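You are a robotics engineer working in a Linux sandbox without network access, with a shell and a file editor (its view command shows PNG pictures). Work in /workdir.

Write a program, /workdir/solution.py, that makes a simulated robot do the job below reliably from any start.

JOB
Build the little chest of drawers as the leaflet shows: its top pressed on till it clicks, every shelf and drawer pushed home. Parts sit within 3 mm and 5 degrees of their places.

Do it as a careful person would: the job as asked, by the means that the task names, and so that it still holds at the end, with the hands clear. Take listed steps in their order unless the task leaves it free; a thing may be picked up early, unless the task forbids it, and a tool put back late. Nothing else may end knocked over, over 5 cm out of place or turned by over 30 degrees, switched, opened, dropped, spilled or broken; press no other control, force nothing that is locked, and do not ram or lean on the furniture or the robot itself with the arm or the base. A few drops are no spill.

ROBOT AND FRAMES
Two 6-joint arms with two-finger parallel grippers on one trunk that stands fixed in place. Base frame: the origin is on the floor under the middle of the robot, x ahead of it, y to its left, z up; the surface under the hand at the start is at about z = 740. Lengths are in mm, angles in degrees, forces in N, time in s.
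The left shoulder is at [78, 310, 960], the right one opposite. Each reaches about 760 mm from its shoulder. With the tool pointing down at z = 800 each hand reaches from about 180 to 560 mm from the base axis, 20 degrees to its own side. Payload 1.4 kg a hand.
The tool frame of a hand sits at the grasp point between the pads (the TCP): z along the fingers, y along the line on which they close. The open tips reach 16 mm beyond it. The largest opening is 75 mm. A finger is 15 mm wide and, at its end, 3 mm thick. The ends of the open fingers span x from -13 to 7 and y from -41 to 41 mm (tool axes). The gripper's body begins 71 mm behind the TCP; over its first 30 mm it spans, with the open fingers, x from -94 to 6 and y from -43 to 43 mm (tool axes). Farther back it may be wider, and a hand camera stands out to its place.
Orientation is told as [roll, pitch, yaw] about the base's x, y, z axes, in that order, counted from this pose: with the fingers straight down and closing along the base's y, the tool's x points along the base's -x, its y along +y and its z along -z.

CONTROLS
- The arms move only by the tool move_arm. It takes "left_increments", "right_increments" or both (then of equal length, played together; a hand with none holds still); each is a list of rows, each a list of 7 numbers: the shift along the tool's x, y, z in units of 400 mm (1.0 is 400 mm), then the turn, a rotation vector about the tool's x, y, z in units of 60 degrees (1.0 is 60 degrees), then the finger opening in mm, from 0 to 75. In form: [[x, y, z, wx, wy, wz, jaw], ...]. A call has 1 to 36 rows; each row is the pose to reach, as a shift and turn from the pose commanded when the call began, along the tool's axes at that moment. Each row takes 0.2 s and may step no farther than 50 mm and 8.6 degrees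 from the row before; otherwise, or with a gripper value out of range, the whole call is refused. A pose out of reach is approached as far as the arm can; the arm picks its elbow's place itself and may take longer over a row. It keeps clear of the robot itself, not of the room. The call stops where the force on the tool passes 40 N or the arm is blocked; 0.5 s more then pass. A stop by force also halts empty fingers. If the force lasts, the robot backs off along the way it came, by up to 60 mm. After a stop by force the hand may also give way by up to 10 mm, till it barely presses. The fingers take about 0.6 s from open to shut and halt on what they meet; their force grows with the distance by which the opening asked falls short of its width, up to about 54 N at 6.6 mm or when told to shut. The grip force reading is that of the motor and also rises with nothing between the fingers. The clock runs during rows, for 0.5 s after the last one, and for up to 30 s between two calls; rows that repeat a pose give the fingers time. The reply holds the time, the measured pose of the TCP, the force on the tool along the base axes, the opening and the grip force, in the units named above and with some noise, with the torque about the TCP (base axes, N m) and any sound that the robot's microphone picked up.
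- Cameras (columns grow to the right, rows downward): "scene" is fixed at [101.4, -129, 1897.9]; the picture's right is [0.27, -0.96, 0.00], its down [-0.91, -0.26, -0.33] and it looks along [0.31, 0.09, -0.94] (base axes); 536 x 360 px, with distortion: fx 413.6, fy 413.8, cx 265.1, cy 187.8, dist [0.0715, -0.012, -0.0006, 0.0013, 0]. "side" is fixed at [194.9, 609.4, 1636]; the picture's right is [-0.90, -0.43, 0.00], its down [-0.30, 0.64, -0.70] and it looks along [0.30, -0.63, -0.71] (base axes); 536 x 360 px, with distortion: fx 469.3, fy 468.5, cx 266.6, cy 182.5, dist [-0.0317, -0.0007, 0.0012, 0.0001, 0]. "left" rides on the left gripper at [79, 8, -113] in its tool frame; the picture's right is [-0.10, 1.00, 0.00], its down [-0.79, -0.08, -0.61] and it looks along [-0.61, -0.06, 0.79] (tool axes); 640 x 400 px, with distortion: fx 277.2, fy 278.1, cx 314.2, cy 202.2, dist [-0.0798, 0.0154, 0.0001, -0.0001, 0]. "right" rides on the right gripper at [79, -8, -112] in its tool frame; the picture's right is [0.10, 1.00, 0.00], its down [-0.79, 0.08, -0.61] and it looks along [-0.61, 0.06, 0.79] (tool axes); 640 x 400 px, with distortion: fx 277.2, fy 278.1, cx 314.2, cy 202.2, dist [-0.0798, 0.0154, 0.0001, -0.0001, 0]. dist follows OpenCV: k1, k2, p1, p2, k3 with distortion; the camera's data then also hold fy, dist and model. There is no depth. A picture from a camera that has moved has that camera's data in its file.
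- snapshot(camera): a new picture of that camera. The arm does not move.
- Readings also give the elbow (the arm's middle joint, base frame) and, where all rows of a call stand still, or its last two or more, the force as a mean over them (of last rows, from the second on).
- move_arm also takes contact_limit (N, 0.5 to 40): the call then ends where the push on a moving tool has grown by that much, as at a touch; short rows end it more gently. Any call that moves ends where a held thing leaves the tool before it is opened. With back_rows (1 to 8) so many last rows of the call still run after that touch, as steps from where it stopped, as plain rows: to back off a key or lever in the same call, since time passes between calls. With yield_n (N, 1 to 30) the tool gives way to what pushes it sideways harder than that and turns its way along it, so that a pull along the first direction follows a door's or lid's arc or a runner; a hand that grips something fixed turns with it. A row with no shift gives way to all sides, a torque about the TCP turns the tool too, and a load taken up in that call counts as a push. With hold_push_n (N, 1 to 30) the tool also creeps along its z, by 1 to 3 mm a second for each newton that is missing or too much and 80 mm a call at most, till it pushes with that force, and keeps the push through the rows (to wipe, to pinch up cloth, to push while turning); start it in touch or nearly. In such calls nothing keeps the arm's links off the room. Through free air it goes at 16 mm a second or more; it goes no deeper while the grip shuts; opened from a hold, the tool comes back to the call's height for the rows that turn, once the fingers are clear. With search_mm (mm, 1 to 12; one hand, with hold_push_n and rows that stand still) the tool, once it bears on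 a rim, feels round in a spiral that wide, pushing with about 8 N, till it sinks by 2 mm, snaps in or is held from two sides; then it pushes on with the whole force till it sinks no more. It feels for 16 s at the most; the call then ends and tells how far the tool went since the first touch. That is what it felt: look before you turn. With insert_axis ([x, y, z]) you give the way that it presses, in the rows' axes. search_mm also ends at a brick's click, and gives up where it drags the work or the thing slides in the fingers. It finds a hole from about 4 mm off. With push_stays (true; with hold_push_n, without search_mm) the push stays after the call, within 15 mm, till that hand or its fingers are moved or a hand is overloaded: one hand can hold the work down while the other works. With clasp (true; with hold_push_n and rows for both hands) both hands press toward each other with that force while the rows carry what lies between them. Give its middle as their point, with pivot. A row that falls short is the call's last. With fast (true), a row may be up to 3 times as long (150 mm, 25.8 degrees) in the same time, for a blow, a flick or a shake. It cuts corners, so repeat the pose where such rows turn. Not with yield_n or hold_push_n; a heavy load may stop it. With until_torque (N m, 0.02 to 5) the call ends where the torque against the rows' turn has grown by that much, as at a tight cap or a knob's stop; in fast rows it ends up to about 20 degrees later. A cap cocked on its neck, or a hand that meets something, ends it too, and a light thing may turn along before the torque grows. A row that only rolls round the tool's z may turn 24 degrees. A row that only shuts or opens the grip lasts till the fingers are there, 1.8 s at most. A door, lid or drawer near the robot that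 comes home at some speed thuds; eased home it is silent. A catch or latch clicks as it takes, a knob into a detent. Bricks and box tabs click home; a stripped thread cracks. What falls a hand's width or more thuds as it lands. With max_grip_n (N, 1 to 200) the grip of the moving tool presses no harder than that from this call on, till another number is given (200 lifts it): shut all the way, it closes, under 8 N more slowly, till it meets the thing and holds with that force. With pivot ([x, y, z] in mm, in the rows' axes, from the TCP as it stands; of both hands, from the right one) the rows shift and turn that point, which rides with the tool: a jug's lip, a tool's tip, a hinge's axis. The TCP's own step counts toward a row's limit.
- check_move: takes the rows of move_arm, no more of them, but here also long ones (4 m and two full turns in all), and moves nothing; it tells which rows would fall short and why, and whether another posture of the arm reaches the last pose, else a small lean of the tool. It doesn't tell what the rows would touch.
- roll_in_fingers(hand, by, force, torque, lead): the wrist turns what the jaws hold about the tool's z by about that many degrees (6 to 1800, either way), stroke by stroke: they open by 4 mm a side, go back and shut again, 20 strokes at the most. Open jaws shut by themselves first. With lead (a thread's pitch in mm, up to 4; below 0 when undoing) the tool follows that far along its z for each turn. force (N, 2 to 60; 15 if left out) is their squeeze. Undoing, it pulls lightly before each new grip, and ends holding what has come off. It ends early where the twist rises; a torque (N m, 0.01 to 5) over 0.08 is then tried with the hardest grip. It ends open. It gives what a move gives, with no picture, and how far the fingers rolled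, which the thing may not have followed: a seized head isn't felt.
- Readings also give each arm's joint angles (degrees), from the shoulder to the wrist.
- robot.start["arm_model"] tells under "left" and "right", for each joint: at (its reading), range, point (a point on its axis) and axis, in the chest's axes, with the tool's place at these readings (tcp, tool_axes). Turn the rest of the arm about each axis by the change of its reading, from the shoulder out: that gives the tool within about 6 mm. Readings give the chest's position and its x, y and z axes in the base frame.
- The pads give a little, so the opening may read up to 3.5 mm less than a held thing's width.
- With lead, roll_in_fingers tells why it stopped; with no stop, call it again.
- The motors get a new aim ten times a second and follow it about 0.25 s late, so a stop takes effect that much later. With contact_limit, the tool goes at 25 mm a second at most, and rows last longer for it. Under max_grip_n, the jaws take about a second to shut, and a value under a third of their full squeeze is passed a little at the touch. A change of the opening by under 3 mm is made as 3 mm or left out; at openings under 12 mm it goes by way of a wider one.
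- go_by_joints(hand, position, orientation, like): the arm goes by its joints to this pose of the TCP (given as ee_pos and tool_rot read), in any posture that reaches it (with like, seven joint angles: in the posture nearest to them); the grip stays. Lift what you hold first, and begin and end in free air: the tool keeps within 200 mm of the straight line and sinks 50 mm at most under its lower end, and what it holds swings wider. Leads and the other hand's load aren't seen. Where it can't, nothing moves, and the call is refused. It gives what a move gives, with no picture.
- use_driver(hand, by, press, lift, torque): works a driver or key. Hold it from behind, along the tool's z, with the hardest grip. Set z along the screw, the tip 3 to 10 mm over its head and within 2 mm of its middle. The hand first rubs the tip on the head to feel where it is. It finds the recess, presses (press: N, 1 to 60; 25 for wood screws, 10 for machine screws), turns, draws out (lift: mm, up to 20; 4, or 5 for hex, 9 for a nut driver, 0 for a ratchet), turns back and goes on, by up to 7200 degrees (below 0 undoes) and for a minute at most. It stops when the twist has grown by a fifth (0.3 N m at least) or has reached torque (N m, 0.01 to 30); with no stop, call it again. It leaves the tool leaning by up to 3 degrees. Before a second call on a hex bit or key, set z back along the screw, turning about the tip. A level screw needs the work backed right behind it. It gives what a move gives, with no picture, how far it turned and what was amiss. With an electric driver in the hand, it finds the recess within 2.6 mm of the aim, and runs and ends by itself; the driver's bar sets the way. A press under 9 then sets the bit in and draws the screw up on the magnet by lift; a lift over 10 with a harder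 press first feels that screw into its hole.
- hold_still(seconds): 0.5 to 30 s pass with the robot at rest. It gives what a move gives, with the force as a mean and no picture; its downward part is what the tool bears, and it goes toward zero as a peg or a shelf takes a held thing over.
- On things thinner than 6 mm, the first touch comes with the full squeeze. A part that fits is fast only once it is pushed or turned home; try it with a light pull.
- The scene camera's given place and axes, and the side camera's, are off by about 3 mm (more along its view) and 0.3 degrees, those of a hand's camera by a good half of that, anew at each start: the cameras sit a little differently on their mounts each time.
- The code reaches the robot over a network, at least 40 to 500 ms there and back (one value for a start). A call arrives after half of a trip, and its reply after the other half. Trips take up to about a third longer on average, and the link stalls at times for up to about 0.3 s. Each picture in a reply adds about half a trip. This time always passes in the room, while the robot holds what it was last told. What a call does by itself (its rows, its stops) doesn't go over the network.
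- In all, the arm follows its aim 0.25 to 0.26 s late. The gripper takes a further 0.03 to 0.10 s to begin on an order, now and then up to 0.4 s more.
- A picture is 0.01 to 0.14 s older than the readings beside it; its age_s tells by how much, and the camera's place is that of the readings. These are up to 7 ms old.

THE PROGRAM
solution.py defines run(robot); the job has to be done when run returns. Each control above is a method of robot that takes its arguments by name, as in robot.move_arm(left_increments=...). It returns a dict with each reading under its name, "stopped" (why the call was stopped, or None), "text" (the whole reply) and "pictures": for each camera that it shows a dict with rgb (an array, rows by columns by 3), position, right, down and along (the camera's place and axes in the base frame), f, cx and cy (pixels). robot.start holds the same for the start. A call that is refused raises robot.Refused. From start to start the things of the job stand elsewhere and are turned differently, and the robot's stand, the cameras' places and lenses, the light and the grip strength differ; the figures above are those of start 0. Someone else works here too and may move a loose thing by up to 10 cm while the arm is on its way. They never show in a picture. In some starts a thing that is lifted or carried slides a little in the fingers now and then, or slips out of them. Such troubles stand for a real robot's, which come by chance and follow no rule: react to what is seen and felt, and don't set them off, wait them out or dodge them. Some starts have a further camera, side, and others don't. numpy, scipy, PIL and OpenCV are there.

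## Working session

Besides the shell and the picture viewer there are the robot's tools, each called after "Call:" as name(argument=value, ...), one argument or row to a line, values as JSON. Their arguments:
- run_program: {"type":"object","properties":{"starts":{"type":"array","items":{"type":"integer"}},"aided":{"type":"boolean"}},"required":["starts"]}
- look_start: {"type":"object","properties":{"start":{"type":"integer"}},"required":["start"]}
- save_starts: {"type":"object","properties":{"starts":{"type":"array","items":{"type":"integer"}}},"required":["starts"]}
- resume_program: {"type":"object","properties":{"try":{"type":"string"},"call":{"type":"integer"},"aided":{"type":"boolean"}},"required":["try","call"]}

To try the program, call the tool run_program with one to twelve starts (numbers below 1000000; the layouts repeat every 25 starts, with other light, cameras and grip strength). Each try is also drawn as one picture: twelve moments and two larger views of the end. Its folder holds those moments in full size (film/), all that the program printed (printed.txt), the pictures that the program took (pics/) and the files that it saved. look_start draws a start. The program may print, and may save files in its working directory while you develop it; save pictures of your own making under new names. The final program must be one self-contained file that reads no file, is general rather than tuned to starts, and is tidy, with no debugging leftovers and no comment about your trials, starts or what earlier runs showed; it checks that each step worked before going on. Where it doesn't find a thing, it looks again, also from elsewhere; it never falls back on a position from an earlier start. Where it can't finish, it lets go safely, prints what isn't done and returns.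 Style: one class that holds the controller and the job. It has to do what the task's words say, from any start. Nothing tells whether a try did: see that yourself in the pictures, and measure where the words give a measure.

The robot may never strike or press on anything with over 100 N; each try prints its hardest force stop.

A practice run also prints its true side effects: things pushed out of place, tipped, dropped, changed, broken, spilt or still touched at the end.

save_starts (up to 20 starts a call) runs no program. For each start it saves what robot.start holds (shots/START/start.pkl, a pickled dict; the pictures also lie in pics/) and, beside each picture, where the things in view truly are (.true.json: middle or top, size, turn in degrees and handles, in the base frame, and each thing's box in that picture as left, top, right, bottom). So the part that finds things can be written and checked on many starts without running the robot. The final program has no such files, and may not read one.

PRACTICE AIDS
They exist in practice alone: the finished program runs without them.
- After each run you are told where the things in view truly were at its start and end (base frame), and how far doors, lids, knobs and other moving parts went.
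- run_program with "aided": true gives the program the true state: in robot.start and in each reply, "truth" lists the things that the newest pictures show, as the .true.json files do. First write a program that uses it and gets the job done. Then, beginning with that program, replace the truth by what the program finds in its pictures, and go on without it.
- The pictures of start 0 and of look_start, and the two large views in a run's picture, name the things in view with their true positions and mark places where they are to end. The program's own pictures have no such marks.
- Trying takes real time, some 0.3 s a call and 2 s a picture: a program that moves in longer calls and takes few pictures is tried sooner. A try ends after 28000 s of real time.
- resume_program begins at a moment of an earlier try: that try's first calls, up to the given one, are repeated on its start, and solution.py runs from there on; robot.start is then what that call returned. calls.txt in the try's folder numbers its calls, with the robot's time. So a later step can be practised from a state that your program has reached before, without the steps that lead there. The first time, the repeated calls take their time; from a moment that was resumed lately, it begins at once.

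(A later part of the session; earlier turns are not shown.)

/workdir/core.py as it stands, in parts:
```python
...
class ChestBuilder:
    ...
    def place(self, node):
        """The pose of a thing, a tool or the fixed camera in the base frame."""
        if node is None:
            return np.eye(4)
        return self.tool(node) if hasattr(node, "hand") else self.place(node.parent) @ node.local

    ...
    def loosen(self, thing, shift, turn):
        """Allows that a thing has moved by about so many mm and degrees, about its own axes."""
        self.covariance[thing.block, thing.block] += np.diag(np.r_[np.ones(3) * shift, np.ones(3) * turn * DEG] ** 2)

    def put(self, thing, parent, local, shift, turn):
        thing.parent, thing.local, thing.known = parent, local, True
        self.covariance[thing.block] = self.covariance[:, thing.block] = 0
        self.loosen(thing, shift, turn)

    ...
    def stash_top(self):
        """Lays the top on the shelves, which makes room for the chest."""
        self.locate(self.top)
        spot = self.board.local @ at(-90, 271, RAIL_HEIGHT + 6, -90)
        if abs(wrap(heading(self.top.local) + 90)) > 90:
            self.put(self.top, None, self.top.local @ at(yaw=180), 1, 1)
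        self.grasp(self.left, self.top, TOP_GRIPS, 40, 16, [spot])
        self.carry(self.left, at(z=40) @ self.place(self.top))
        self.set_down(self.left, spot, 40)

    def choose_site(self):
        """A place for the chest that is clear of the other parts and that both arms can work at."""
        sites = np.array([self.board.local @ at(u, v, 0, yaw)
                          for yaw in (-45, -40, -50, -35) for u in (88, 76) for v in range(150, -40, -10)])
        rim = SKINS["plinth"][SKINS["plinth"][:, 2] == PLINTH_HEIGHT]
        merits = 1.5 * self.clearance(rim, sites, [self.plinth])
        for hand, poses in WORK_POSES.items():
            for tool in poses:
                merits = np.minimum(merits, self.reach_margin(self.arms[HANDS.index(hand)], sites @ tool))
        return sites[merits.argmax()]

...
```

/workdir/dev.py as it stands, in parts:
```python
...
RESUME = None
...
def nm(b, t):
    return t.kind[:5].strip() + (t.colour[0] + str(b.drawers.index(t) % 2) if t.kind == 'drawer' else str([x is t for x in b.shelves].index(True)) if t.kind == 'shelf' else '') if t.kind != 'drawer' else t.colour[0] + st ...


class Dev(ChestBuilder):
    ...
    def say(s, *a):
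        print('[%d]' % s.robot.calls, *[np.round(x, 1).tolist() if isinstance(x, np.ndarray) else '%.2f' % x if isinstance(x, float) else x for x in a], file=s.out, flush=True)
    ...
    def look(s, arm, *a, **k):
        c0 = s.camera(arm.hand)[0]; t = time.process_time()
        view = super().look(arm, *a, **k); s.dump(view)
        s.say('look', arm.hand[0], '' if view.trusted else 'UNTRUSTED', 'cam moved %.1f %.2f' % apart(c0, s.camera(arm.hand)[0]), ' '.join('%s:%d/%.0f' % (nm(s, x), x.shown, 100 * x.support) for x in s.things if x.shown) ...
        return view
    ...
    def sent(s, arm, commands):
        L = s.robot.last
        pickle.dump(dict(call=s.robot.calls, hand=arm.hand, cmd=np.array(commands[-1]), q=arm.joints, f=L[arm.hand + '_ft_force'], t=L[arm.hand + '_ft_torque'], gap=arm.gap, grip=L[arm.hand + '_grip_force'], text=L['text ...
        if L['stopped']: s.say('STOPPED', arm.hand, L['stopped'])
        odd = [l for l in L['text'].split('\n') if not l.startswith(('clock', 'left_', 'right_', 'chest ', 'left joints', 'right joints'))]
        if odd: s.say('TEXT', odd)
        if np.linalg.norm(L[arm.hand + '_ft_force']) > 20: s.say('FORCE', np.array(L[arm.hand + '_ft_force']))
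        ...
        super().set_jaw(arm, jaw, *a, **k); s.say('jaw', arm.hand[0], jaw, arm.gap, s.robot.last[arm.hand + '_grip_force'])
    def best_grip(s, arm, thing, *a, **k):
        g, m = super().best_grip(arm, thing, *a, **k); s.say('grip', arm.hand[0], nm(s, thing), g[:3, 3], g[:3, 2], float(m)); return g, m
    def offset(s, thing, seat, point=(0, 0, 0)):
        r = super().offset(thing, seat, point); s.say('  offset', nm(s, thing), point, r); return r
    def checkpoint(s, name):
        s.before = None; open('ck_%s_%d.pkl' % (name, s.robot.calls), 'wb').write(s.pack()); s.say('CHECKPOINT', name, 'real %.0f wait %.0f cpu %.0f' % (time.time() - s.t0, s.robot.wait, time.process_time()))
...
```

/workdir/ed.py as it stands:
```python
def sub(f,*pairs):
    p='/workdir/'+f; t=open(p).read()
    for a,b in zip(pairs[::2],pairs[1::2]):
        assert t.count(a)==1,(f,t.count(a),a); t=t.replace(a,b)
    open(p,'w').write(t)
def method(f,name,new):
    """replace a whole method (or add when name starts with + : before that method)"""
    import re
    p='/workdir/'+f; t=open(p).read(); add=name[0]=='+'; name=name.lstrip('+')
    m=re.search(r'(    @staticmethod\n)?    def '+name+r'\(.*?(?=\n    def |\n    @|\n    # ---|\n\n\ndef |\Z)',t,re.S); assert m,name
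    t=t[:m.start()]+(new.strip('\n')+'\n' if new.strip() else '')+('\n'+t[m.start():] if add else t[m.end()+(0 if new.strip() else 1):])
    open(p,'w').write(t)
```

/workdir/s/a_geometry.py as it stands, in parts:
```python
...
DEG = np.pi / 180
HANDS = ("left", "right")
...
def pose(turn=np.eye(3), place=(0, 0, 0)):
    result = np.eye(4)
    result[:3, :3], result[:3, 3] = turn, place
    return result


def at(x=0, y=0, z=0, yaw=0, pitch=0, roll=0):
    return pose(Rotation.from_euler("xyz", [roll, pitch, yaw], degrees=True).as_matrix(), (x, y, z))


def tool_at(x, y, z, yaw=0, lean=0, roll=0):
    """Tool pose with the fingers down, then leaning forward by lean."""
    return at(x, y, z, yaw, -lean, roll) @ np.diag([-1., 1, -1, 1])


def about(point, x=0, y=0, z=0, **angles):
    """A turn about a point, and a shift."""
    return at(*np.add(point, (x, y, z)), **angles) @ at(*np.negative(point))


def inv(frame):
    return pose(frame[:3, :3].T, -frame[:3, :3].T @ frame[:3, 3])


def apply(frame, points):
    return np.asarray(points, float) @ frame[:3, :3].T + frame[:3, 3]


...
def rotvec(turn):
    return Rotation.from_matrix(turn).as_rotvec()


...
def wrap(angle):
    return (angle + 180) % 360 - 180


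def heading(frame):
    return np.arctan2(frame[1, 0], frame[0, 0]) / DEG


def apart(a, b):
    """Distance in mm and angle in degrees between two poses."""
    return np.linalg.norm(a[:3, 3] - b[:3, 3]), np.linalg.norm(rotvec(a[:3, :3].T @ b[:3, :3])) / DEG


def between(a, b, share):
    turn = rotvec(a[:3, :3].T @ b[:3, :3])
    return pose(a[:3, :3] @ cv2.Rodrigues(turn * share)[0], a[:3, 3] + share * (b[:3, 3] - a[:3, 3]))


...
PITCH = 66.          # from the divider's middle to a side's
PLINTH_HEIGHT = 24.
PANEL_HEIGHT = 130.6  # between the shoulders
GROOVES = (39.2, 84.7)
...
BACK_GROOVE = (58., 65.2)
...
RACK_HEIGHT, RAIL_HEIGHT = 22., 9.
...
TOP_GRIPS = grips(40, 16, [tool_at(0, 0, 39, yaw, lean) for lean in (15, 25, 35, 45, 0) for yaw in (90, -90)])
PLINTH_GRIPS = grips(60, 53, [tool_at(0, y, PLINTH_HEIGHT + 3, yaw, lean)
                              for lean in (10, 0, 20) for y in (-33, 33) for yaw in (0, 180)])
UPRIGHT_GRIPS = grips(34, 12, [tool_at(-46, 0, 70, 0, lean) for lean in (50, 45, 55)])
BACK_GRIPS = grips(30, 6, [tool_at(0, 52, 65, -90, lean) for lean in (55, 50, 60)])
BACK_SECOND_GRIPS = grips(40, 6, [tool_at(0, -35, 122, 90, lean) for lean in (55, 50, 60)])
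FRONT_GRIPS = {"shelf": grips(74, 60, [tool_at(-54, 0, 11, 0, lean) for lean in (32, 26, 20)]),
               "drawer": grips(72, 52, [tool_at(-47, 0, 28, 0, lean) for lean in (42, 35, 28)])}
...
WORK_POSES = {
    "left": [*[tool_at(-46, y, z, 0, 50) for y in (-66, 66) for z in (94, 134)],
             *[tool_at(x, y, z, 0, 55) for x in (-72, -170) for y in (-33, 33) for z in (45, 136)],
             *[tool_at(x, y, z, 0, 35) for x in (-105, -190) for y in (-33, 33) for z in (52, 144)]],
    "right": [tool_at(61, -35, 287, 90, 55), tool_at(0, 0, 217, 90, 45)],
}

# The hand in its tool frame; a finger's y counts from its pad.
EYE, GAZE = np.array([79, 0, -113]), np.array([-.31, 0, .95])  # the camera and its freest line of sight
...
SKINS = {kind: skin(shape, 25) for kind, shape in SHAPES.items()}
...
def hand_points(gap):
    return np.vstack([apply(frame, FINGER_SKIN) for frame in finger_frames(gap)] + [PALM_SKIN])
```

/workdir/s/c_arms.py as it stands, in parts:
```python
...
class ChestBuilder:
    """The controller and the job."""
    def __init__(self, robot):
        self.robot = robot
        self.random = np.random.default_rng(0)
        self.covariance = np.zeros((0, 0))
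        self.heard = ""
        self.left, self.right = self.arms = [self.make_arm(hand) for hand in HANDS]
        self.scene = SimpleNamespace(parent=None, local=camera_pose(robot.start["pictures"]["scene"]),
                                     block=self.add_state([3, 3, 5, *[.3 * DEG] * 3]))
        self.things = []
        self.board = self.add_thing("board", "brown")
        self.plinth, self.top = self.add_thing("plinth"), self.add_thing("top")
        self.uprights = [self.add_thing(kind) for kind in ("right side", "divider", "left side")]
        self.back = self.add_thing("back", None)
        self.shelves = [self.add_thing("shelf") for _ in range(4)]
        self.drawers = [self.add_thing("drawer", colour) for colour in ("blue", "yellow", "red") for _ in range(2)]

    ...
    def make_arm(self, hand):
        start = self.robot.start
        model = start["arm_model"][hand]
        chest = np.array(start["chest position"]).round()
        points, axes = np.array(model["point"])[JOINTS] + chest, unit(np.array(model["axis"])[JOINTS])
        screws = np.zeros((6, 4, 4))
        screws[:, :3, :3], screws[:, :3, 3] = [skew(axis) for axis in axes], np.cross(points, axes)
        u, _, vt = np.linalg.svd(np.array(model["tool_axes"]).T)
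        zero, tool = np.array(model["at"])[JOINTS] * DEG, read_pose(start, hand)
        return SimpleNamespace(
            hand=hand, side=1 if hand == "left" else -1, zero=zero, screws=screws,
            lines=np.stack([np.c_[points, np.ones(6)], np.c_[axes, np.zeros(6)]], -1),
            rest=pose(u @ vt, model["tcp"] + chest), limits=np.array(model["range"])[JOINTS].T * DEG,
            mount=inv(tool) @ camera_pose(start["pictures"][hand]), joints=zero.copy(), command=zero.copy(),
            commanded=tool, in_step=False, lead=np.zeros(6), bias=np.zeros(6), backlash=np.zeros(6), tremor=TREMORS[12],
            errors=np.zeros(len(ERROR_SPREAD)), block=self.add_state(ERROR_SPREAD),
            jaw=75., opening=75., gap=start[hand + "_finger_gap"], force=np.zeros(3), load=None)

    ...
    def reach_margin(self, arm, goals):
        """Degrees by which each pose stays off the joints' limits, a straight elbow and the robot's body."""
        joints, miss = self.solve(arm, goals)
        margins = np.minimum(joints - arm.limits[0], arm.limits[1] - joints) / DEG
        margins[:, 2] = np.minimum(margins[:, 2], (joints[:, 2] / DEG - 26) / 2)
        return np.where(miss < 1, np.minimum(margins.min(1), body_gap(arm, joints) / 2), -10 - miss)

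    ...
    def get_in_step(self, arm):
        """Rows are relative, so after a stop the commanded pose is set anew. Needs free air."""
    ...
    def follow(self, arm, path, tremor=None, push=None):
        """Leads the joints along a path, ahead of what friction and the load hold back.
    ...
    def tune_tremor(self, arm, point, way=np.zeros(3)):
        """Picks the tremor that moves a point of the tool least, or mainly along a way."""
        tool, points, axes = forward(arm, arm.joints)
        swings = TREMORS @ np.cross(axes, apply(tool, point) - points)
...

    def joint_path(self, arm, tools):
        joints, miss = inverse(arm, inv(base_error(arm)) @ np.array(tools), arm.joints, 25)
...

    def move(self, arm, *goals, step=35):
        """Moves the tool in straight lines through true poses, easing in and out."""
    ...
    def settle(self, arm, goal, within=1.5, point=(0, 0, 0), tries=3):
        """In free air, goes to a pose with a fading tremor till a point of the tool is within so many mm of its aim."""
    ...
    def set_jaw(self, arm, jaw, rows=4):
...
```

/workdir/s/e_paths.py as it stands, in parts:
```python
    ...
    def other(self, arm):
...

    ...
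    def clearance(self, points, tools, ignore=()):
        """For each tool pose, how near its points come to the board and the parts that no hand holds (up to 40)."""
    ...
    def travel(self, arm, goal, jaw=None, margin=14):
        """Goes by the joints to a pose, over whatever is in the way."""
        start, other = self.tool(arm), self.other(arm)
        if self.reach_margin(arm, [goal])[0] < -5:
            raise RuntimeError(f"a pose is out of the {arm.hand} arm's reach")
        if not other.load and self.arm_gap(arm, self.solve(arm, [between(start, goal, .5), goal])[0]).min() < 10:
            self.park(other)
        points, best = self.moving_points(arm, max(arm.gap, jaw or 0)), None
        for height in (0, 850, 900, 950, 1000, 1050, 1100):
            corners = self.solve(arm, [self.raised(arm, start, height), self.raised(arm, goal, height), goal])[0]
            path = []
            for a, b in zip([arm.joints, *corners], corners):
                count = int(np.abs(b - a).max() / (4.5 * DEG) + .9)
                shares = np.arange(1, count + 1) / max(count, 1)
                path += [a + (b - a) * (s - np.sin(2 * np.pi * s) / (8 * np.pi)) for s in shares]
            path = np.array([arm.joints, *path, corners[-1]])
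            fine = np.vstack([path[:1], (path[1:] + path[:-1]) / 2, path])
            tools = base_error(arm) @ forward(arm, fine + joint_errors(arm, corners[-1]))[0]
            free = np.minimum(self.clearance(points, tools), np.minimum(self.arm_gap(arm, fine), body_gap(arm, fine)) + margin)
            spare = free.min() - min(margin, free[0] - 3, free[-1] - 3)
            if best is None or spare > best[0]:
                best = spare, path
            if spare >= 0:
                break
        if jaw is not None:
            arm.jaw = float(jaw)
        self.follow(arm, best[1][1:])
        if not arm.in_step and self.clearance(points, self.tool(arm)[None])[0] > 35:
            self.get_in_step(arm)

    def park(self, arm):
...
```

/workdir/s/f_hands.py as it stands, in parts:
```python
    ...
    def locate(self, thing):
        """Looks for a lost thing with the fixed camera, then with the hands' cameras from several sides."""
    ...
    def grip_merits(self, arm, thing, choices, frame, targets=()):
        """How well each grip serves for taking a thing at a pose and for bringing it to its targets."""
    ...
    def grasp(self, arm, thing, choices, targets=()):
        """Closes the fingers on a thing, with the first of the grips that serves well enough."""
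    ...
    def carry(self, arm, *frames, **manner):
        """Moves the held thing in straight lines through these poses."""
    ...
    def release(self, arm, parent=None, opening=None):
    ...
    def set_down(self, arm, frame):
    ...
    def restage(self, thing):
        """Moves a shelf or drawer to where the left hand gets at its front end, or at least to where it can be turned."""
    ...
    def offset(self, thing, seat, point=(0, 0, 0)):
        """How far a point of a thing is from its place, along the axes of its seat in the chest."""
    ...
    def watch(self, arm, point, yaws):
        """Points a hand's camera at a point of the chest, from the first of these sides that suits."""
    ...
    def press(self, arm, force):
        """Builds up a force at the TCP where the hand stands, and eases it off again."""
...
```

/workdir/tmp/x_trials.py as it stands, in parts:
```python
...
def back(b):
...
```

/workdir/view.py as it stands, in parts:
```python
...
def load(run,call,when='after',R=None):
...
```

```bash
cd /workdir && python - <<'E'
from ed import *
sub('s/a_geometry.py','# The hand in its tool frame;','''
def entry(way, tips, goal, within, fits, sway, stops):
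    """How a part goes into its seat, all in the seat's frame.

    The stops are poses with the rows to each; the first tip is lined up at the first stop to within so many mm.
    The part is in once all tips lie where the goal puts them, but for the mm of fits.
    """
    return SimpleNamespace(way=np.array(way, float), tips=tips, goal=goal, within=within, fits=fits, sway=sway, stops=stops)


def back_stop(x, y, z, roll):
    return about((0, 63.5, 0), x, y, z, roll=roll)


def shelf_stop(x, y, yaw):
    return about((58, 30, 3), x, y, yaw=yaw)


def drawer_entry(before, at_edge, after, pitch):
    """The heights lay the drawer against the plinth, the shelf under it or the top."""
    stops = [(-137, -4, before, 1, 1), (-122, -4, before, 1, 5), (-120, -4, at_edge, 1, 4), (-112, -4, at_edge, 1, 6),
             (-111, 3, after, 1, 8), (-105, 2.5, after, .4, 8), (-92, 0, 0, 0, 6)]
    return entry((1, 0, 0), [(57, 0, 0)], at(-92), (4, 1.5, 1.5), (10, 2.5, 2.5), (0, 1, 1),
                 [(about((57, 26, 0), x, y, z, yaw=-8 * tilt, pitch=pitch * tilt), rows) for x, y, z, tilt, rows in stops])


# The arms are too soft to hit a slot blindly. So one corner leads, is laid against a wall, and the rest follows.
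UPRIGHT_ENTRY = entry((0, 0, -1), [(0, 0, -20)], at(z=6), (2, 1.5, 3), (2.5, 2.5, 8.5), (1.5, 2, 0),
                      [(at(-1.5, 0, 24), 1), (at(-1.5, 0, 20), 3), (at(-4, -.5, 13), 14), (at(-5, -1, 6), 7)])
TOP_ENTRY = entry((0, 0, -1), [(0, 0, 0)], at(), (1.5, 1.5, 3), (2.5, 2.5, 7), (1.5, 1.5, 0),
                  [(at(z=18), 1), (at(z=13), 3), (at(0, -2, 6), 14), (at(0, -3, -3), 5)])
BACK_ENTRY = entry((0, 0, -1), [(0, 63, 0), (0, -63, 0)], at(z=105), (1.2, 2, 3), (1.8, 4, 12), (2.5, 0, 0),
                   [(back_stop(2.5, -9, 135, -10), 1), (back_stop(2.5, -9, 115, -10), 8), (back_stop(-1.5, -9, 115, -10), 4),
                    (back_stop(-1, -1.5, 115, -10), 12), (back_stop(-.5, 2, 113, -5), 8), (at(0, 1.5, 111), 6),
                    (at(0, -1.5, 109), 10), (at(z=105), 6)])
SHELF_ENTRY = entry((1, 0, 0), [(58, 0, 3)], at(-95), (3, 1.5, 1.5), (10, 2.5, 2.5), (0, 0, 2.5),
                    [(shelf_stop(-122, -8, -10), 1), (shelf_stop(-110, -8, -10), 5), (shelf_stop(-110, 3, -10), 14),
                     (shelf_stop(-107, 3, -5), 6), (at(-102, 1.5), 8), (at(-95), 4)])
DRAWER_ENTRIES = {"blue": drawer_entry(4, -2, -2, 2), "yellow": drawer_entry(3.5, 3.5, -2.5, -8),
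                  "red": drawer_entry(-3, 3.5, 2, -4)}
DRAWER_FLOORS = {"blue": 0, "yellow": GROOVES[0] + 6, "red": GROOVES[1] + 6}
PUSHERS = {"shelf": tool_at(-75.7, 0, 3, 0, 55), "drawer": tool_at(-75, 0, 22, 0, 55)}  # fingertips on the front

# The hand in its tool frame;''')
sub('s/c_arms.py','jaw=75., opening=75.,','haven=None, jaw=75., opening=75.,')
sub('s/e_paths.py','''        self.follow(arm, best[1][1:])
''','''        arm.haven = None
        self.follow(arm, best[1][1:])
        arm.haven = goal
''')
f='s/f_hands.py'
method(f,'feed','''
    def feed(self, arm, seat, stops, sway=(0, 0, 0)):
        """Leads the held thing, trembling and swaying, through stops: a pose in its seat's frame and the rows to it."""
        last, frames = stops[0][0], []
        for stop, rows in stops:
            frames += [between(last, stop, k / rows) for k in range(1, rows + 1)]
            last = stop
        waves = np.sin(np.outer(np.arange(len(frames)), 2 * np.pi / np.array([5, 7, 5]))) * sway
        frames = [at(*wave) @ frame for wave, frame in zip(waves, frames)] + frames[-1:] * 3
        path = self.joint_path(arm, self.place(self.plinth) @ seat @ np.array(frames) @ inv(arm.load.local))
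        self.follow(arm, path, np.r_[np.full(len(waves), self.shake), 1.4, .9, 0])
''')
method(f,'align','''
    def look_both(self, arm):
        self.look(arm)
        self.look(self.other(arm))

    def align(self, arm, seat, tip, within):
        """Brings the tip of the held thing to its place at a seat, going by the cameras."""
        for attempt in range(5):
            self.settle(arm, self.place(self.plinth) @ seat @ inv(arm.load.local), np.min(within),
                        apply(arm.load.local, tip), 2 if attempt else 1)
            self.look_both(arm)
            if np.linalg.norm(self.offset(arm.load, seat, tip) / within) < 1:
                break
''')
method(f,'insert','''
    def try_entry(self, arm, seat, plan, scatter):
        """Lines the held thing up, feeds it in and tells whether it went."""
        thing = arm.load
        aim = seat @ at(*np.cross(plan.way, self.random.normal(0, scatter, 3)))
        self.align(arm, aim @ plan.stops[0][0], plan.tips[0], plan.within)
        self.feed(arm, aim, plan.stops, plan.sway)
        self.loosen(thing, .7, 1)
        self.loosen(self.plinth, (.7, .7, 0), (0, 0, .4))
        self.look_both(arm)
        return (np.abs(self.offset(thing, seat @ plan.goal, plan.tips)) < plan.fits).all()

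    def back_out(self, arm, seat, plan):
        self.feed(arm, seat, [(plan.stops[-1][0], 1), (at(*plan.way * (plan.way @ plan.stops[0][0][:3, 3] - 3)), 8)])

    def insert(self, arm, seat, plan, watched, yaws):
        """Brings the held thing into its seat while the other hand watches a point of the chest."""
        thing = arm.load
        self.travel(arm, self.place(self.plinth) @ seat @ at(*-22 * plan.way) @ plan.stops[0][0] @ inv(thing.local))
        self.look(arm)
        self.watch(self.other(arm), watched, yaws)
        self.tune_tremor(arm, apply(thing.local, plan.tips[0]), self.place(self.plinth)[:3, :3] @ plan.way)
        for attempt in range(6):
            if self.try_entry(arm, seat, plan, min(.3 * attempt, 1)):
                return
            self.back_out(arm, seat, plan)
        raise RuntimeError(f"the {thing.kind} does not go in")
''')
sub('s/c_arms.py','''        self.heard = ""
''','''        self.heard = ""
        self.shake = 1.8
''')
E
cat > s/g_job.py <<'E'
    # ------------------------------------------------------------ the job

    def face(self, thing, yaw):
        """Of the two ways to regard a symmetric thing, takes the one nearer to a heading."""
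        self.locate(thing)
        if thing.parent is None and abs(wrap(heading(thing.local) - yaw)) > 90:
            self.put(thing, None, thing.local @ at(yaw=180), 1, 1)

    def stash_top(self):
        """Lays the top on the shelves, which makes room for the chest."""
        spot = self.board.local @ at(-90, 271, RAIL_HEIGHT + 6, -90)
        self.face(self.top, -90)
        self.grasp(self.left, self.top, TOP_GRIPS, [spot])
        self.set_down(self.left, spot)

    def choose_site(self):
        """A place for the chest that is clear of the other parts and that both arms can work at."""
        sites = np.array([self.board.local @ at(u, v, 0, yaw)
                          for yaw in (-45, -40, -50, -35) for u in (88, 76) for v in range(150, -40, -10)])
        rim = SKINS["plinth"][SKINS["plinth"][:, 2] == PLINTH_HEIGHT]
        merits = 1.5 * self.clearance(rim, sites, [self.plinth])
        for hand, poses in WORK_POSES.items():
            for tool in poses:
                merits = np.minimum(merits, self.reach_margin(self.arms[HANDS.index(hand)], sites @ tool))
        return sites[merits.argmax()]

    def place_plinth(self):
        arm, plinth, site = self.right, self.plinth, self.choose_site()
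        self.face(plinth, heading(site))
        self.grasp(arm, plinth, PLINTH_GRIPS, [site])
        shifted = pose(self.place(plinth)[:3, :3], site[:3, 3])
        self.carry(arm, at(z=5) @ self.place(plinth), at(z=5) @ shifted, at(z=5) @ site, step=20)
        self.carry(arm, at(z=-3) @ site)
        self.release(arm, opening=58)
        self.loosen(plinth, (2, 2, 0), (0, 0, 2))
        self.move(arm, at(z=50) @ self.tool(arm), step=20)
        self.look(arm)
        distance, angle = apart(plinth.local, site)
        if not plinth.known or distance > 12 or angle > 6:
            raise RuntimeError("the plinth did not get to its place")

    def stand_upright(self, upright, seat):
        arm = self.left
        if arm.load is not upright:
            self.grasp(arm, upright, UPRIGHT_GRIPS, [self.place(self.plinth) @ seat])
            self.carry(arm, at(z=45) @ self.place(upright), step=12)
        self.insert(arm, seat, UPRIGHT_ENTRY, apply(seat, (0, 0, 96)), (90, 75, 60, 105))
        self.feed(arm, seat, [(at(-3, 0, 6), 1), (at(-4, 0, -3), 5)])
        self.release(arm, self.plinth)
        self.move(arm, self.tool(arm) @ at(z=-50), step=20)
        self.put(upright, self.plinth, seat, .4, .3)
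        self.look_both(arm)

    def fit_back(self, back, seat):
        """The left hand takes the panel from the rack and passes it to the right one."""
        if self.right.load is not back:
            self.grasp(self.left, back, BACK_GRIPS)
            self.carry(self.left, at(z=45) @ self.place(back), step=12)
            self.travel(self.left, at(330, 0, 870) @ inv(back.local))
            self.look(self.left)
            self.grasp(self.right, back, BACK_SECOND_GRIPS, [self.place(self.plinth) @ at(z=140) @ seat])
            self.left.load = None
            self.set_jaw(self.left, 40)
            self.move(self.left, self.tool(self.left) @ at(z=-70))
            self.look(self.left)
        self.park(self.left)
        self.insert(self.right, seat, BACK_ENTRY, (61, 0, 160), (0, -15, 15, -30))
        self.feed(self.right, seat, [(BACK_ENTRY.goal, 1), (at(z=16), 14)])
        self.release(self.right, self.plinth, 22)
        self.move(self.right, self.tool(self.right) @ at(z=-50), step=20)
        self.put(back, self.plinth, seat, (.5, .5, 3), .4)
        self.look(self.left)

    def fit_top(self, top, seat):
        arm = self.right
        self.park(self.left)
        if arm.load is not top:
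            self.grasp(arm, top, TOP_GRIPS, [self.place(self.plinth) @ at(z=25) @ seat])
            self.carry(arm, at(z=40) @ self.place(top))
        self.insert(arm, seat, TOP_ENTRY, (0, 0, 150), (0, -15, 15, -30))
        self.heard = ""
        for force in (18, 22, 25, 28, 31, 34):
            try:
                self.press(arm, (0, 0, -force))
            except RuntimeError:
                if not arm.load:
                    raise
            if self.heard:
                break
        self.release(arm, self.plinth)
        self.move(arm, self.tool(arm) @ at(z=-50), step=20)
        self.put(top, self.plinth, seat, .5, .3)
        self.look(self.left)

    def fetch(self, thing, seat):
        """Takes a shelf or drawer by its front end in the left hand."""
        targets = [self.place(self.plinth) @ seat @ at(x) for x in (-160, -60)]
        for _ in range(4):
            if thing.kind == "shelf":
                self.face(thing, -20)
            self.locate(thing)
            if self.grip_merits(self.left, thing, FRONT_GRIPS[thing.kind], self.place(thing), targets).max() > 4:
                break
            self.restage(thing)
        self.grasp(self.left, thing, FRONT_GRIPS[thing.kind], targets)
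        self.carry(self.left, at(z=35) @ self.place(thing))

    def slide_in(self, thing, seat):
        """Feeds a shelf or drawer in as far as the hand has room, and pushes it home with the fingertips."""
        arm = self.left
        if thing.parent is not self.plinth:
            if arm.load is not thing:
                self.fetch(thing, seat)
            plan = SHELF_ENTRY if thing.kind == "shelf" else DRAWER_ENTRIES[thing.colour]
            self.insert(arm, seat, plan, apply(seat, (-85, 0, 15)), (90, 75, 60, 105))
            stops = np.array([at(x) for x in range(-88, -20, 4)])
            room = self.clearance(hand_points(arm.opening), self.place(self.plinth) @ seat @ stops @ inv(thing.local))
            self.feed(arm, seat, [(plan.goal, 1), (stops[np.minimum.accumulate(room) > 6][-1], 8)])
            self.release(arm, self.plinth)
            self.move(arm, at(*self.place(self.plinth)[:3, :3] @ (-65, 0, 5)) @ self.tool(arm), step=20)
            self.look_both(arm)
        self.push_home(thing, seat)

    def push_home(self, thing, seat):
        arm, pusher = self.left, PUSHERS[thing.kind]
        start = at(self.offset(thing, seat)[0] - 28) @ pusher
        self.travel(arm, self.place(self.plinth) @ seat @ start, 26)
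        self.tune_tremor(arm, (0, 0, 0), self.place(self.plinth)[:3, 0])
        self.look(arm)
        frame = self.place(self.plinth) @ seat
        self.settle(arm, frame @ start, 2)
        count = int(-self.offset(thing, seat)[0] / 6) + 6
        tools = [frame @ between(start, at(1) @ pusher, min(k / count, 1)) for k in range(1, count + 9)]
        force = np.outer(np.r_[np.zeros(count - 2), np.linspace(0, 2.5, 7), 2.5, 2.5, 2.5], frame[:3, 0])
        self.follow(arm, self.joint_path(arm, tools), np.r_[np.full(count + 7, 1.5), 0], force)
        reached = (inv(frame) @ self.tool(arm) @ inv(pusher))[:3, 3]
        self.reached = reached
        self.move(arm, frame @ at(-45) @ pusher, step=20)
        self.put(thing, self.plinth, seat @ at(min(reached[0], 0)), (2, .6, .5), .4)
        self.loosen(self.plinth, (.7, .7, 0), (0, 0, .4))
        self.look_both(arm)
        if abs(self.offset(thing, seat)[0]) > 2:
            raise RuntimeError(f"the {thing.kind} is not home")

    def steps(self):
        """The leaflet's steps, each as a name, a method and its arguments."""
        yield "look the parts over", self.survey
        yield "lay the top aside", self.stash_top
        yield "set the plinth", self.place_plinth
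        for upright, y in zip(self.uprights, (-PITCH, 0, PITCH)):
            yield f"stand the {upright.kind}", self.stand_upright, upright, at(0, y, PLINTH_HEIGHT)
        yield "slide the back down", self.fit_back, self.back, at(np.mean(BACK_GROOVE), 0, PLINTH_HEIGHT)
        yield "press the top on", self.fit_top, self.top, at(z=PLINTH_HEIGHT + PANEL_HEIGHT)
        shelves = sorted(self.shelves, key=lambda shelf: shelf.local[1, 3])
        for shelf, (z, y) in zip(shelves, product(GROOVES, (-33, 33))):
            yield "slide a shelf in", self.slide_in, shelf, at(0, y, PLINTH_HEIGHT + z + .5)
        for drawer, y in zip(self.drawers, (-33, 33) * 3):
            yield (f"slide a {drawer.colour} drawer in", self.slide_in, drawer,
                   at(0, y, PLINTH_HEIGHT + DRAWER_FLOORS[drawer.colour] + .4))

    def recover(self):
        """Draws the hands back into free air after a mishap."""
        for arm in self.arms:
            try:
                self.move(arm, at(z=30) @ self.tool(arm) if arm.haven is None else arm.haven, step=20)
            except RuntimeError as trouble:
                print(f"While backing off, {trouble}.")
            if not arm.in_step:
                self.get_in_step(arm)

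    def attempt(self, name, step, *arguments):
        for _ in range(6):
            try:
                step(*arguments)
                return True
            except RuntimeError as trouble:
                print(f"While trying to {name}, {trouble}.")
                self.recover()
        return False

    def build(self):
        for name, *step in self.steps():
            if not self.attempt(name, *step):
                print(f"Not done: {name}, and all that follows.")
                break
        for arm in self.arms:
            self.park(arm)
E
cat > x.py <<'E'
EXTRA={'right side':(1.4,2.1),'divider':(1.4,2.1),'left side':(1.4,2.1),'back':(1.4,2.1,1.4,2.1),'top':(1.4,),'shelf':(2.1,),'drawer':(2.1,)}
def try_entry(s,arm,seat,plan,scatter):
    t=arm.load
    def one(scatter):
        n=s.robot.calls; ok=ChestBuilder.try_entry(s,arm,seat,plan,scatter)
        rot=rotvec((inv(s.place(s.plinth)@seat)@s.place(t))[:3,:3])/DEG
        s.say('TRIAL',{'drawer':'D'+str(t.colour)[0],'top':'T','back':'B','shelf':'S'}.get(t.kind,'U'),int(s.shake>1.5),int(ok),s.robot.calls-n,np.zeros(3),ChestBuilder.offset(s,t,seat@plan.goal,plan.tips[0]),rot)
        return ok
    if not hasattr(t,'tried'):
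        t.tried=1
        for s.shake in EXTRA[t.kind]: one(0); s.back_out(arm,seat,plan)
    s.shake=1.4 if t.kind in('shelf','drawer') and s.random.random()<.7 else 2.1
    return one(scatter)
Dev.try_entry=try_entry
def script(b):
    b.build()
E
python - <<'E'
from ed import *
sub('dev.py','''    def checkpoint(s, name):''','''    def attempt(s, name, step, *a):
        def logged(*a):
            try: step(*a)
            except RuntimeError as e: s.say('TROUBLE', name, e); raise
        s.say('STEP', name)
        import io, contextlib
        with contextlib.redirect_stdout(io.StringIO()): r = super().attempt(name, logged, *a)
        s.stepno = getattr(s, 'stepno', 0) + 1; s.checkpoint('s%d' % s.stepno); return r
    def steps(s):
        return [x for x in super().steps()][s.stepno:] if RESUME else super().steps()
    def push_home(s, thing, seat):
        try: super().push_home(thing, seat)
        finally: s.say('PUSHED', nm(s, thing), getattr(s, 'reached', 0), ChestBuilder.offset(s, thing, seat))
    def checkpoint(s, name):''',
'''    def best_grip(s, arm, thing, *a, **k):
        g, m = super().best_grip(arm, thing, *a, **k); s.say('grip', arm.hand[0], nm(s, thing), g[:3, 3], g[:3, 2], float(m)); return g, m
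''','''    def grasp(s, arm, thing, choices, targets=()):
        if thing.known and arm.load is not thing:
            m = s.grip_merits(arm, thing, choices, s.place(thing), targets); k = np.minimum(m, 8).argmax(); s.say('grip', arm.hand[0], nm(s, thing), int(k), float(m[k]), s.place(thing)[:3, 3], heading(s.place(thing)))
        super().grasp(arm, thing, choices, targets)
''',"'chest ', 'left joints'","'chest ', 'stops so far', 'left joints'")
E
./build.sh dev.py x.py && python -c "import solution"
```

```text
(no output)
```

Call:
run_program(
  starts=[0,2,5,7,8],
  aided=true,
)

```text
start 0: the program ran to its end; ended at 594 s after 327 calls; force stops 0; side effects: chest back is still touched; picture: runs/018_start0/film.png
truly, at the start (base frame, mm): chest side middle [556.0, 228.0, 833.0], turned -90.0 degrees; chest divider middle [550.0, 184.0, 833.0], turned -90.0 degrees; chest side middle [556.0, 140.0, 833.0], turned -90.0 degrees; chest back panel middle [550.0, 267.0, 820.0], turned 0.0 degrees; chest shelf middle [375.0, 250.0, 761.0], turned -90.0 degrees; chest shelf middle [375.0, 164.0, 761.0], turned -90.0 degrees; chest shelf middle [375.0, 78.0, 761.0], turned -90.0 degrees; chest shelf middle [375.0, -8.0, 761.0], turned -90.0 degrees; blue screw drawer middle [439.0, -551.0, 768.0], turned 160.0 degrees; blue screw drawer middle [542.0, -310.0, 768.0], turned -90.0 degrees; yellow screw drawer middle [381.0, -281.0, 768.0], turned -16.0 degrees; yellow screw drawer middle [552.0, -557.0, 768.0], turned -156.0 degrees; red screw drawer middle [543.0, -395.0, 768.0], turned -90.0 degrees; red screw drawer middle [383.0, -395.0, 768.0], turned -90.0 degrees; chest top middle [545.0, 27.0, 771.0], turned 0.0 degrees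; hinge box middle [360.0, -785.0, 748.0], turned -6.0 degrees
truly, at the end (base frame, mm): chest side middle [590.0, -35.0, 835.0], turned -135.0 degrees; chest divider middle [538.0, -77.0, 835.0], turned -136.0 degrees; chest side middle [496.0, -127.0, 835.0], turned -136.0 degrees; chest back panel middle [202.0, 468.0, 973.0], turned 21.0 degrees; chest shelf middle [375.0, 250.0, 761.0], turned -90.0 degrees; chest shelf middle [375.0, 164.0, 761.0], turned -90.0 degrees; chest shelf middle [375.0, 78.0, 761.0], turned -90.0 degrees; chest shelf middle [375.0, -8.0, 761.0], turned -90.0 degrees; blue screw drawer middle [439.0, -551.0, 768.0], turned 160.0 degrees; blue screw drawer middle [542.0, -310.0, 768.0], turned -90.0 degrees; yellow screw drawer middle [381.0, -281.0, 768.0], turned -15.0 degrees; yellow screw drawer middle [552.0, -557.0, 768.0], turned -156.0 degrees; red screw drawer middle [542.0, -395.0, 768.0], turned -90.0 degrees; red screw drawer middle [382.0, -395.0, 768.0], turned -90.0 degrees; chest top middle [374.0, 121.0, 786.0], turned 0.0 degrees
Not done: slide the back down, and all that follows.

start 2: the program ran to its end; ended at 1979 s after 821 calls; force stops 0; side effects: none; picture: runs/018_start2/film.png
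truly, at the start (base frame, mm): chest side middle [556.0, 178.0, 833.0], turned -90.0 degrees; chest divider middle [550.0, 134.0, 833.0], turned -90.0 degrees; chest side middle [556.0, 90.0, 833.0], turned -90.0 degrees; chest back panel middle [550.0, 217.0, 820.0], turned 0.0 degrees; chest shelf middle [375.0, 200.0, 761.0], turned -90.0 degrees; chest shelf middle [375.0, 114.0, 761.0], turned -90.0 degrees; chest shelf middle [375.0, 28.0, 761.0], turned -90.0 degrees; chest shelf middle [375.0, -58.0, 761.0], turned -90.0 degrees; blue screw drawer middle [316.0, -536.0, 768.0], turned 164.0 degrees; blue screw drawer middle [542.0, -360.0, 768.0], turned -90.0 degrees; yellow screw drawer middle [382.0, -360.0, 768.0], turned -90.0 degrees; yellow screw drawer middle [545.0, -560.0, 768.0], turned 149.0 degrees; red screw drawer middle [543.0, -445.0, 768.0], turned -90.0 degrees; red screw drawer middle [340.0, -206.0, 768.0], turned 12.0 degrees; chest top middle [545.0, -23.0, 771.0], turned 0.0 degrees; chest parts board middle [465.0, -200.0, 755.0], turned -90.0 degrees
truly, at the end (base frame, mm): chest side middle [590.0, -72.0, 835.0], turned -130.0 degrees; chest divider middle [543.0, -119.0, 835.0], turned -130.0 degrees; chest side middle [505.0, -173.0, 835.0], turned -130.0 degrees; chest back panel middle [591.0, -158.0, 838.0], turned -130.0 degrees; chest shelf middle [564.0, -93.0, 861.0], turned -130.0 degrees; chest shelf middle [522.0, -144.0, 861.0], turned -130.0 degrees; chest shelf middle [565.0, -94.0, 815.0], turned -130.0 degrees; chest shelf middle [523.0, -144.0, 815.0], turned -130.0 degrees; blue screw drawer middle [560.0, -89.0, 792.0], turned -130.0 degrees; blue screw drawer middle [515.0, -138.0, 792.0], turned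 -130.0 degrees; yellow screw drawer middle [383.0, -360.0, 768.0], turned -90.0 degrees; yellow screw drawer middle [318.0, 65.0, 781.0], turned 180.0 degrees; red screw drawer middle [543.0, -445.0, 768.0], turned -90.0 degrees; red screw drawer middle [340.0, -206.0, 768.0], turned 12.0 degrees; chest top middle [543.0, -118.0, 926.0], turned 50.0 degrees
Not done: slide a yellow drawer in, and all that follows.

start 5: the program ran to its end; ended at 2298 s after 1242 calls; force stops 0; side effects: none; picture: runs/018_start5/film.png
truly, at the start (base frame, mm): chest side middle [556.0, 278.0, 833.0], turned -90.0 degrees; chest divider middle [550.0, 234.0, 833.0], turned -90.0 degrees; chest side middle [556.0, 190.0, 833.0], turned -90.0 degrees; chest back panel middle [550.0, 317.0, 820.0], turned 0.0 degrees; chest shelf middle [375.0, 300.0, 761.0], turned -90.0 degrees; chest shelf middle [375.0, 214.0, 761.0], turned -90.0 degrees; chest shelf middle [375.0, 128.0, 761.0], turned -90.0 degrees; chest shelf middle [375.0, 42.0, 761.0], turned -90.0 degrees; blue screw drawer middle [343.0, -469.0, 768.0], turned -49.0 degrees; blue screw drawer middle [453.0, -264.0, 768.0], turned 86.0 degrees; yellow screw drawer middle [388.0, -147.0, 768.0], turned 149.0 degrees; yellow screw drawer middle [534.0, -492.0, 768.0], turned 152.0 degrees; red screw drawer middle [543.0, -345.0, 768.0], turned -90.0 degrees; red screw drawer middle [383.0, -345.0, 768.0], turned -90.0 degrees; chest top middle [545.0, 77.0, 771.0], turned 0.0 degrees; chest parts board middle [465.0, -100.0, 755.0], turned -90.0 degrees
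truly, at the end (base frame, mm): chest side middle [687.0, -111.0, 834.0], turned -132.0 degrees; chest divider middle [638.0, -156.0, 835.0], turned -132.0 degrees; chest side middle [598.0, -209.0, 835.0], turned -132.0 degrees; chest back panel middle [683.0, -198.0, 837.0], turned -132.0 degrees; chest shelf middle [527.0, -2.0, 758.0], turned -138.0 degrees; chest shelf middle [551.0, -127.0, 807.0], turned -129.0 degrees; chest shelf middle [509.0, 13.0, 752.0], turned -139.0 degrees; chest shelf middle [610.0, -175.0, 816.0], turned -133.0 degrees; blue screw drawer middle [556.0, -36.0, 780.0], turned -135.0 degrees; blue screw drawer middle [496.0, -82.0, 768.0], turned -139.0 degrees; yellow screw drawer middle [477.0, 52.0, 785.0], turned -139.0 degrees; yellow screw drawer middle [470.0, -51.0, 805.0], turned -131.0 degrees; red screw drawer middle [543.0, -345.0, 768.0], turned -90.0 degrees; red screw drawer middle [368.0, 70.0, 777.0], turned -125.0 degrees; chest top middle [640.0, -156.0, 926.0], turned 48.0 degrees; hinge box middle [360.0, -735.0, 748.0], turned -6.0 degrees
Not done: slide a red drawer in, and all that follows.

start 7: the program ran to its end; ended at 809 s after 390 calls; force stops 0; side effects: none; picture: runs/018_start7/film.png
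truly, at the start (base frame, mm): chest side middle [506.0, 328.0, 833.0], turned -90.0 degrees; chest divider middle [500.0, 284.0, 833.0], turned -90.0 degrees; chest side middle [506.0, 240.0, 833.0], turned -90.0 degrees; chest back panel middle [500.0, 367.0, 820.0], turned 0.0 degrees; chest shelf middle [325.0, 350.0, 761.0], turned -90.0 degrees; chest shelf middle [325.0, 264.0, 761.0], turned -90.0 degrees; chest shelf middle [325.0, 178.0, 761.0], turned -90.0 degrees; chest shelf middle [325.0, 92.0, 761.0], turned -90.0 degrees; blue screw drawer middle [296.0, -428.0, 768.0], turned 61.0 degrees; blue screw drawer middle [493.0, -210.0, 768.0], turned -90.0 degrees; yellow screw drawer middle [298.0, -200.0, 768.0], turned 58.0 degrees; yellow screw drawer middle [496.0, -458.0, 768.0], turned -142.0 degrees; red screw drawer middle [494.0, -345.0, 768.0], turned -90.0 degrees; red screw drawer middle [333.0, -295.0, 768.0], turned -90.0 degrees; chest top middle [523.0, 114.0, 771.0], turned -178.0 degrees; chest plinth middle [480.0, -60.0, 761.0], turned -90.0 degrees
truly, at the end (base frame, mm): chest side middle [547.0, -7.0, 835.0], turned -136.0 degrees; chest divider middle [494.0, -47.0, 835.0], turned -137.0 degrees; chest side middle [450.0, -97.0, 835.0], turned -137.0 degrees; chest back panel middle [537.0, -93.0, 838.0], turned -137.0 degrees; chest shelf middle [325.0, 350.0, 761.0], turned -90.0 degrees; chest shelf middle [325.0, 264.0, 761.0], turned -90.0 degrees; chest shelf middle [325.0, 178.0, 761.0], turned -90.0 degrees; chest shelf middle [325.0, 92.0, 761.0], turned -90.0 degrees; blue screw drawer middle [296.0, -428.0, 768.0], turned 61.0 degrees; blue screw drawer middle [493.0, -210.0, 768.0], turned -90.0 degrees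; yellow screw drawer middle [298.0, -200.0, 768.0], turned 58.0 degrees; yellow screw drawer middle [496.0, -458.0, 768.0], turned -142.0 degrees; red screw drawer middle [495.0, -345.0, 768.0], turned -90.0 degrees; red screw drawer middle [333.0, -295.0, 768.0], turned -90.0 degrees; chest top middle [324.0, 221.0, 786.0], turned 180.0 degrees; hinge box middle [310.0, -685.0, 748.0], turned -6.0 degrees
Not done: press the top on, and all that follows.

start 8: the program ran to its end; ended at 1851 s after 876 calls; force stops 0; side effects: chest yellow1 is still touched; picture: runs/018_start8/film.png
truly, at the start (base frame, mm): chest side middle [556.0, 178.0, 833.0], turned -90.0 degrees; chest divider middle [550.0, 134.0, 833.0], turned -90.0 degrees; chest side middle [556.0, 90.0, 833.0], turned -90.0 degrees; chest back panel middle [550.0, 217.0, 820.0], turned 0.0 degrees; chest shelf middle [375.0, 200.0, 761.0], turned -90.0 degrees; chest shelf middle [375.0, 114.0, 761.0], turned -90.0 degrees; chest shelf middle [375.0, 28.0, 761.0], turned -90.0 degrees; chest shelf middle [375.0, -58.0, 761.0], turned -90.0 degrees; blue screw drawer middle [339.0, -333.0, 768.0], turned -72.0 degrees; blue screw drawer middle [542.0, -360.0, 768.0], turned -90.0 degrees; yellow screw drawer middle [336.0, -178.0, 768.0], turned -94.0 degrees; yellow screw drawer middle [520.0, -602.0, 768.0], turned -147.0 degrees; red screw drawer middle [378.0, -615.0, 768.0], turned -73.0 degrees; red screw drawer middle [383.0, -445.0, 768.0], turned -90.0 degrees; chest top middle [545.0, -23.0, 771.0], turned 0.0 degrees; chest plinth middle [530.0, -210.0, 761.0], turned -90.0 degrees
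truly, at the end (base frame, mm): chest side middle [556.0, 16.0, 835.0], turned -116.0 degrees; chest divider middle [522.0, -41.0, 835.0], turned -116.0 degrees; chest side middle [498.0, -103.0, 835.0], turned -116.0 degrees; chest back panel middle [577.0, -69.0, 838.0], turned -116.0 degrees; chest shelf middle [448.0, 29.0, 859.0], turned -113.0 degrees; chest shelf middle [391.0, -15.0, 818.0], turned -109.0 degrees; chest shelf middle [409.0, 52.0, 780.0], turned -116.0 degrees; chest shelf middle [451.0, -42.0, 815.0], turned -117.0 degrees; blue screw drawer middle [455.0, -45.0, 792.0], turned -116.0 degrees; blue screw drawer middle [466.0, 24.0, 791.0], turned -117.0 degrees; yellow screw drawer middle [327.0, 10.0, 775.0], turned -116.0 degrees; yellow screw drawer middle [156.0, -466.0, 1002.0], turned -108.0 degrees; red screw drawer middle [378.0, -615.0, 768.0], turned -73.0 degrees; red screw drawer middle [382.0, -445.0, 768.0], turned -90.0 degrees; chest top middle [475.0, -18.0, 917.0], turned 64.0 degrees
Not done: slide a yellow drawer in, and all that follows.
```

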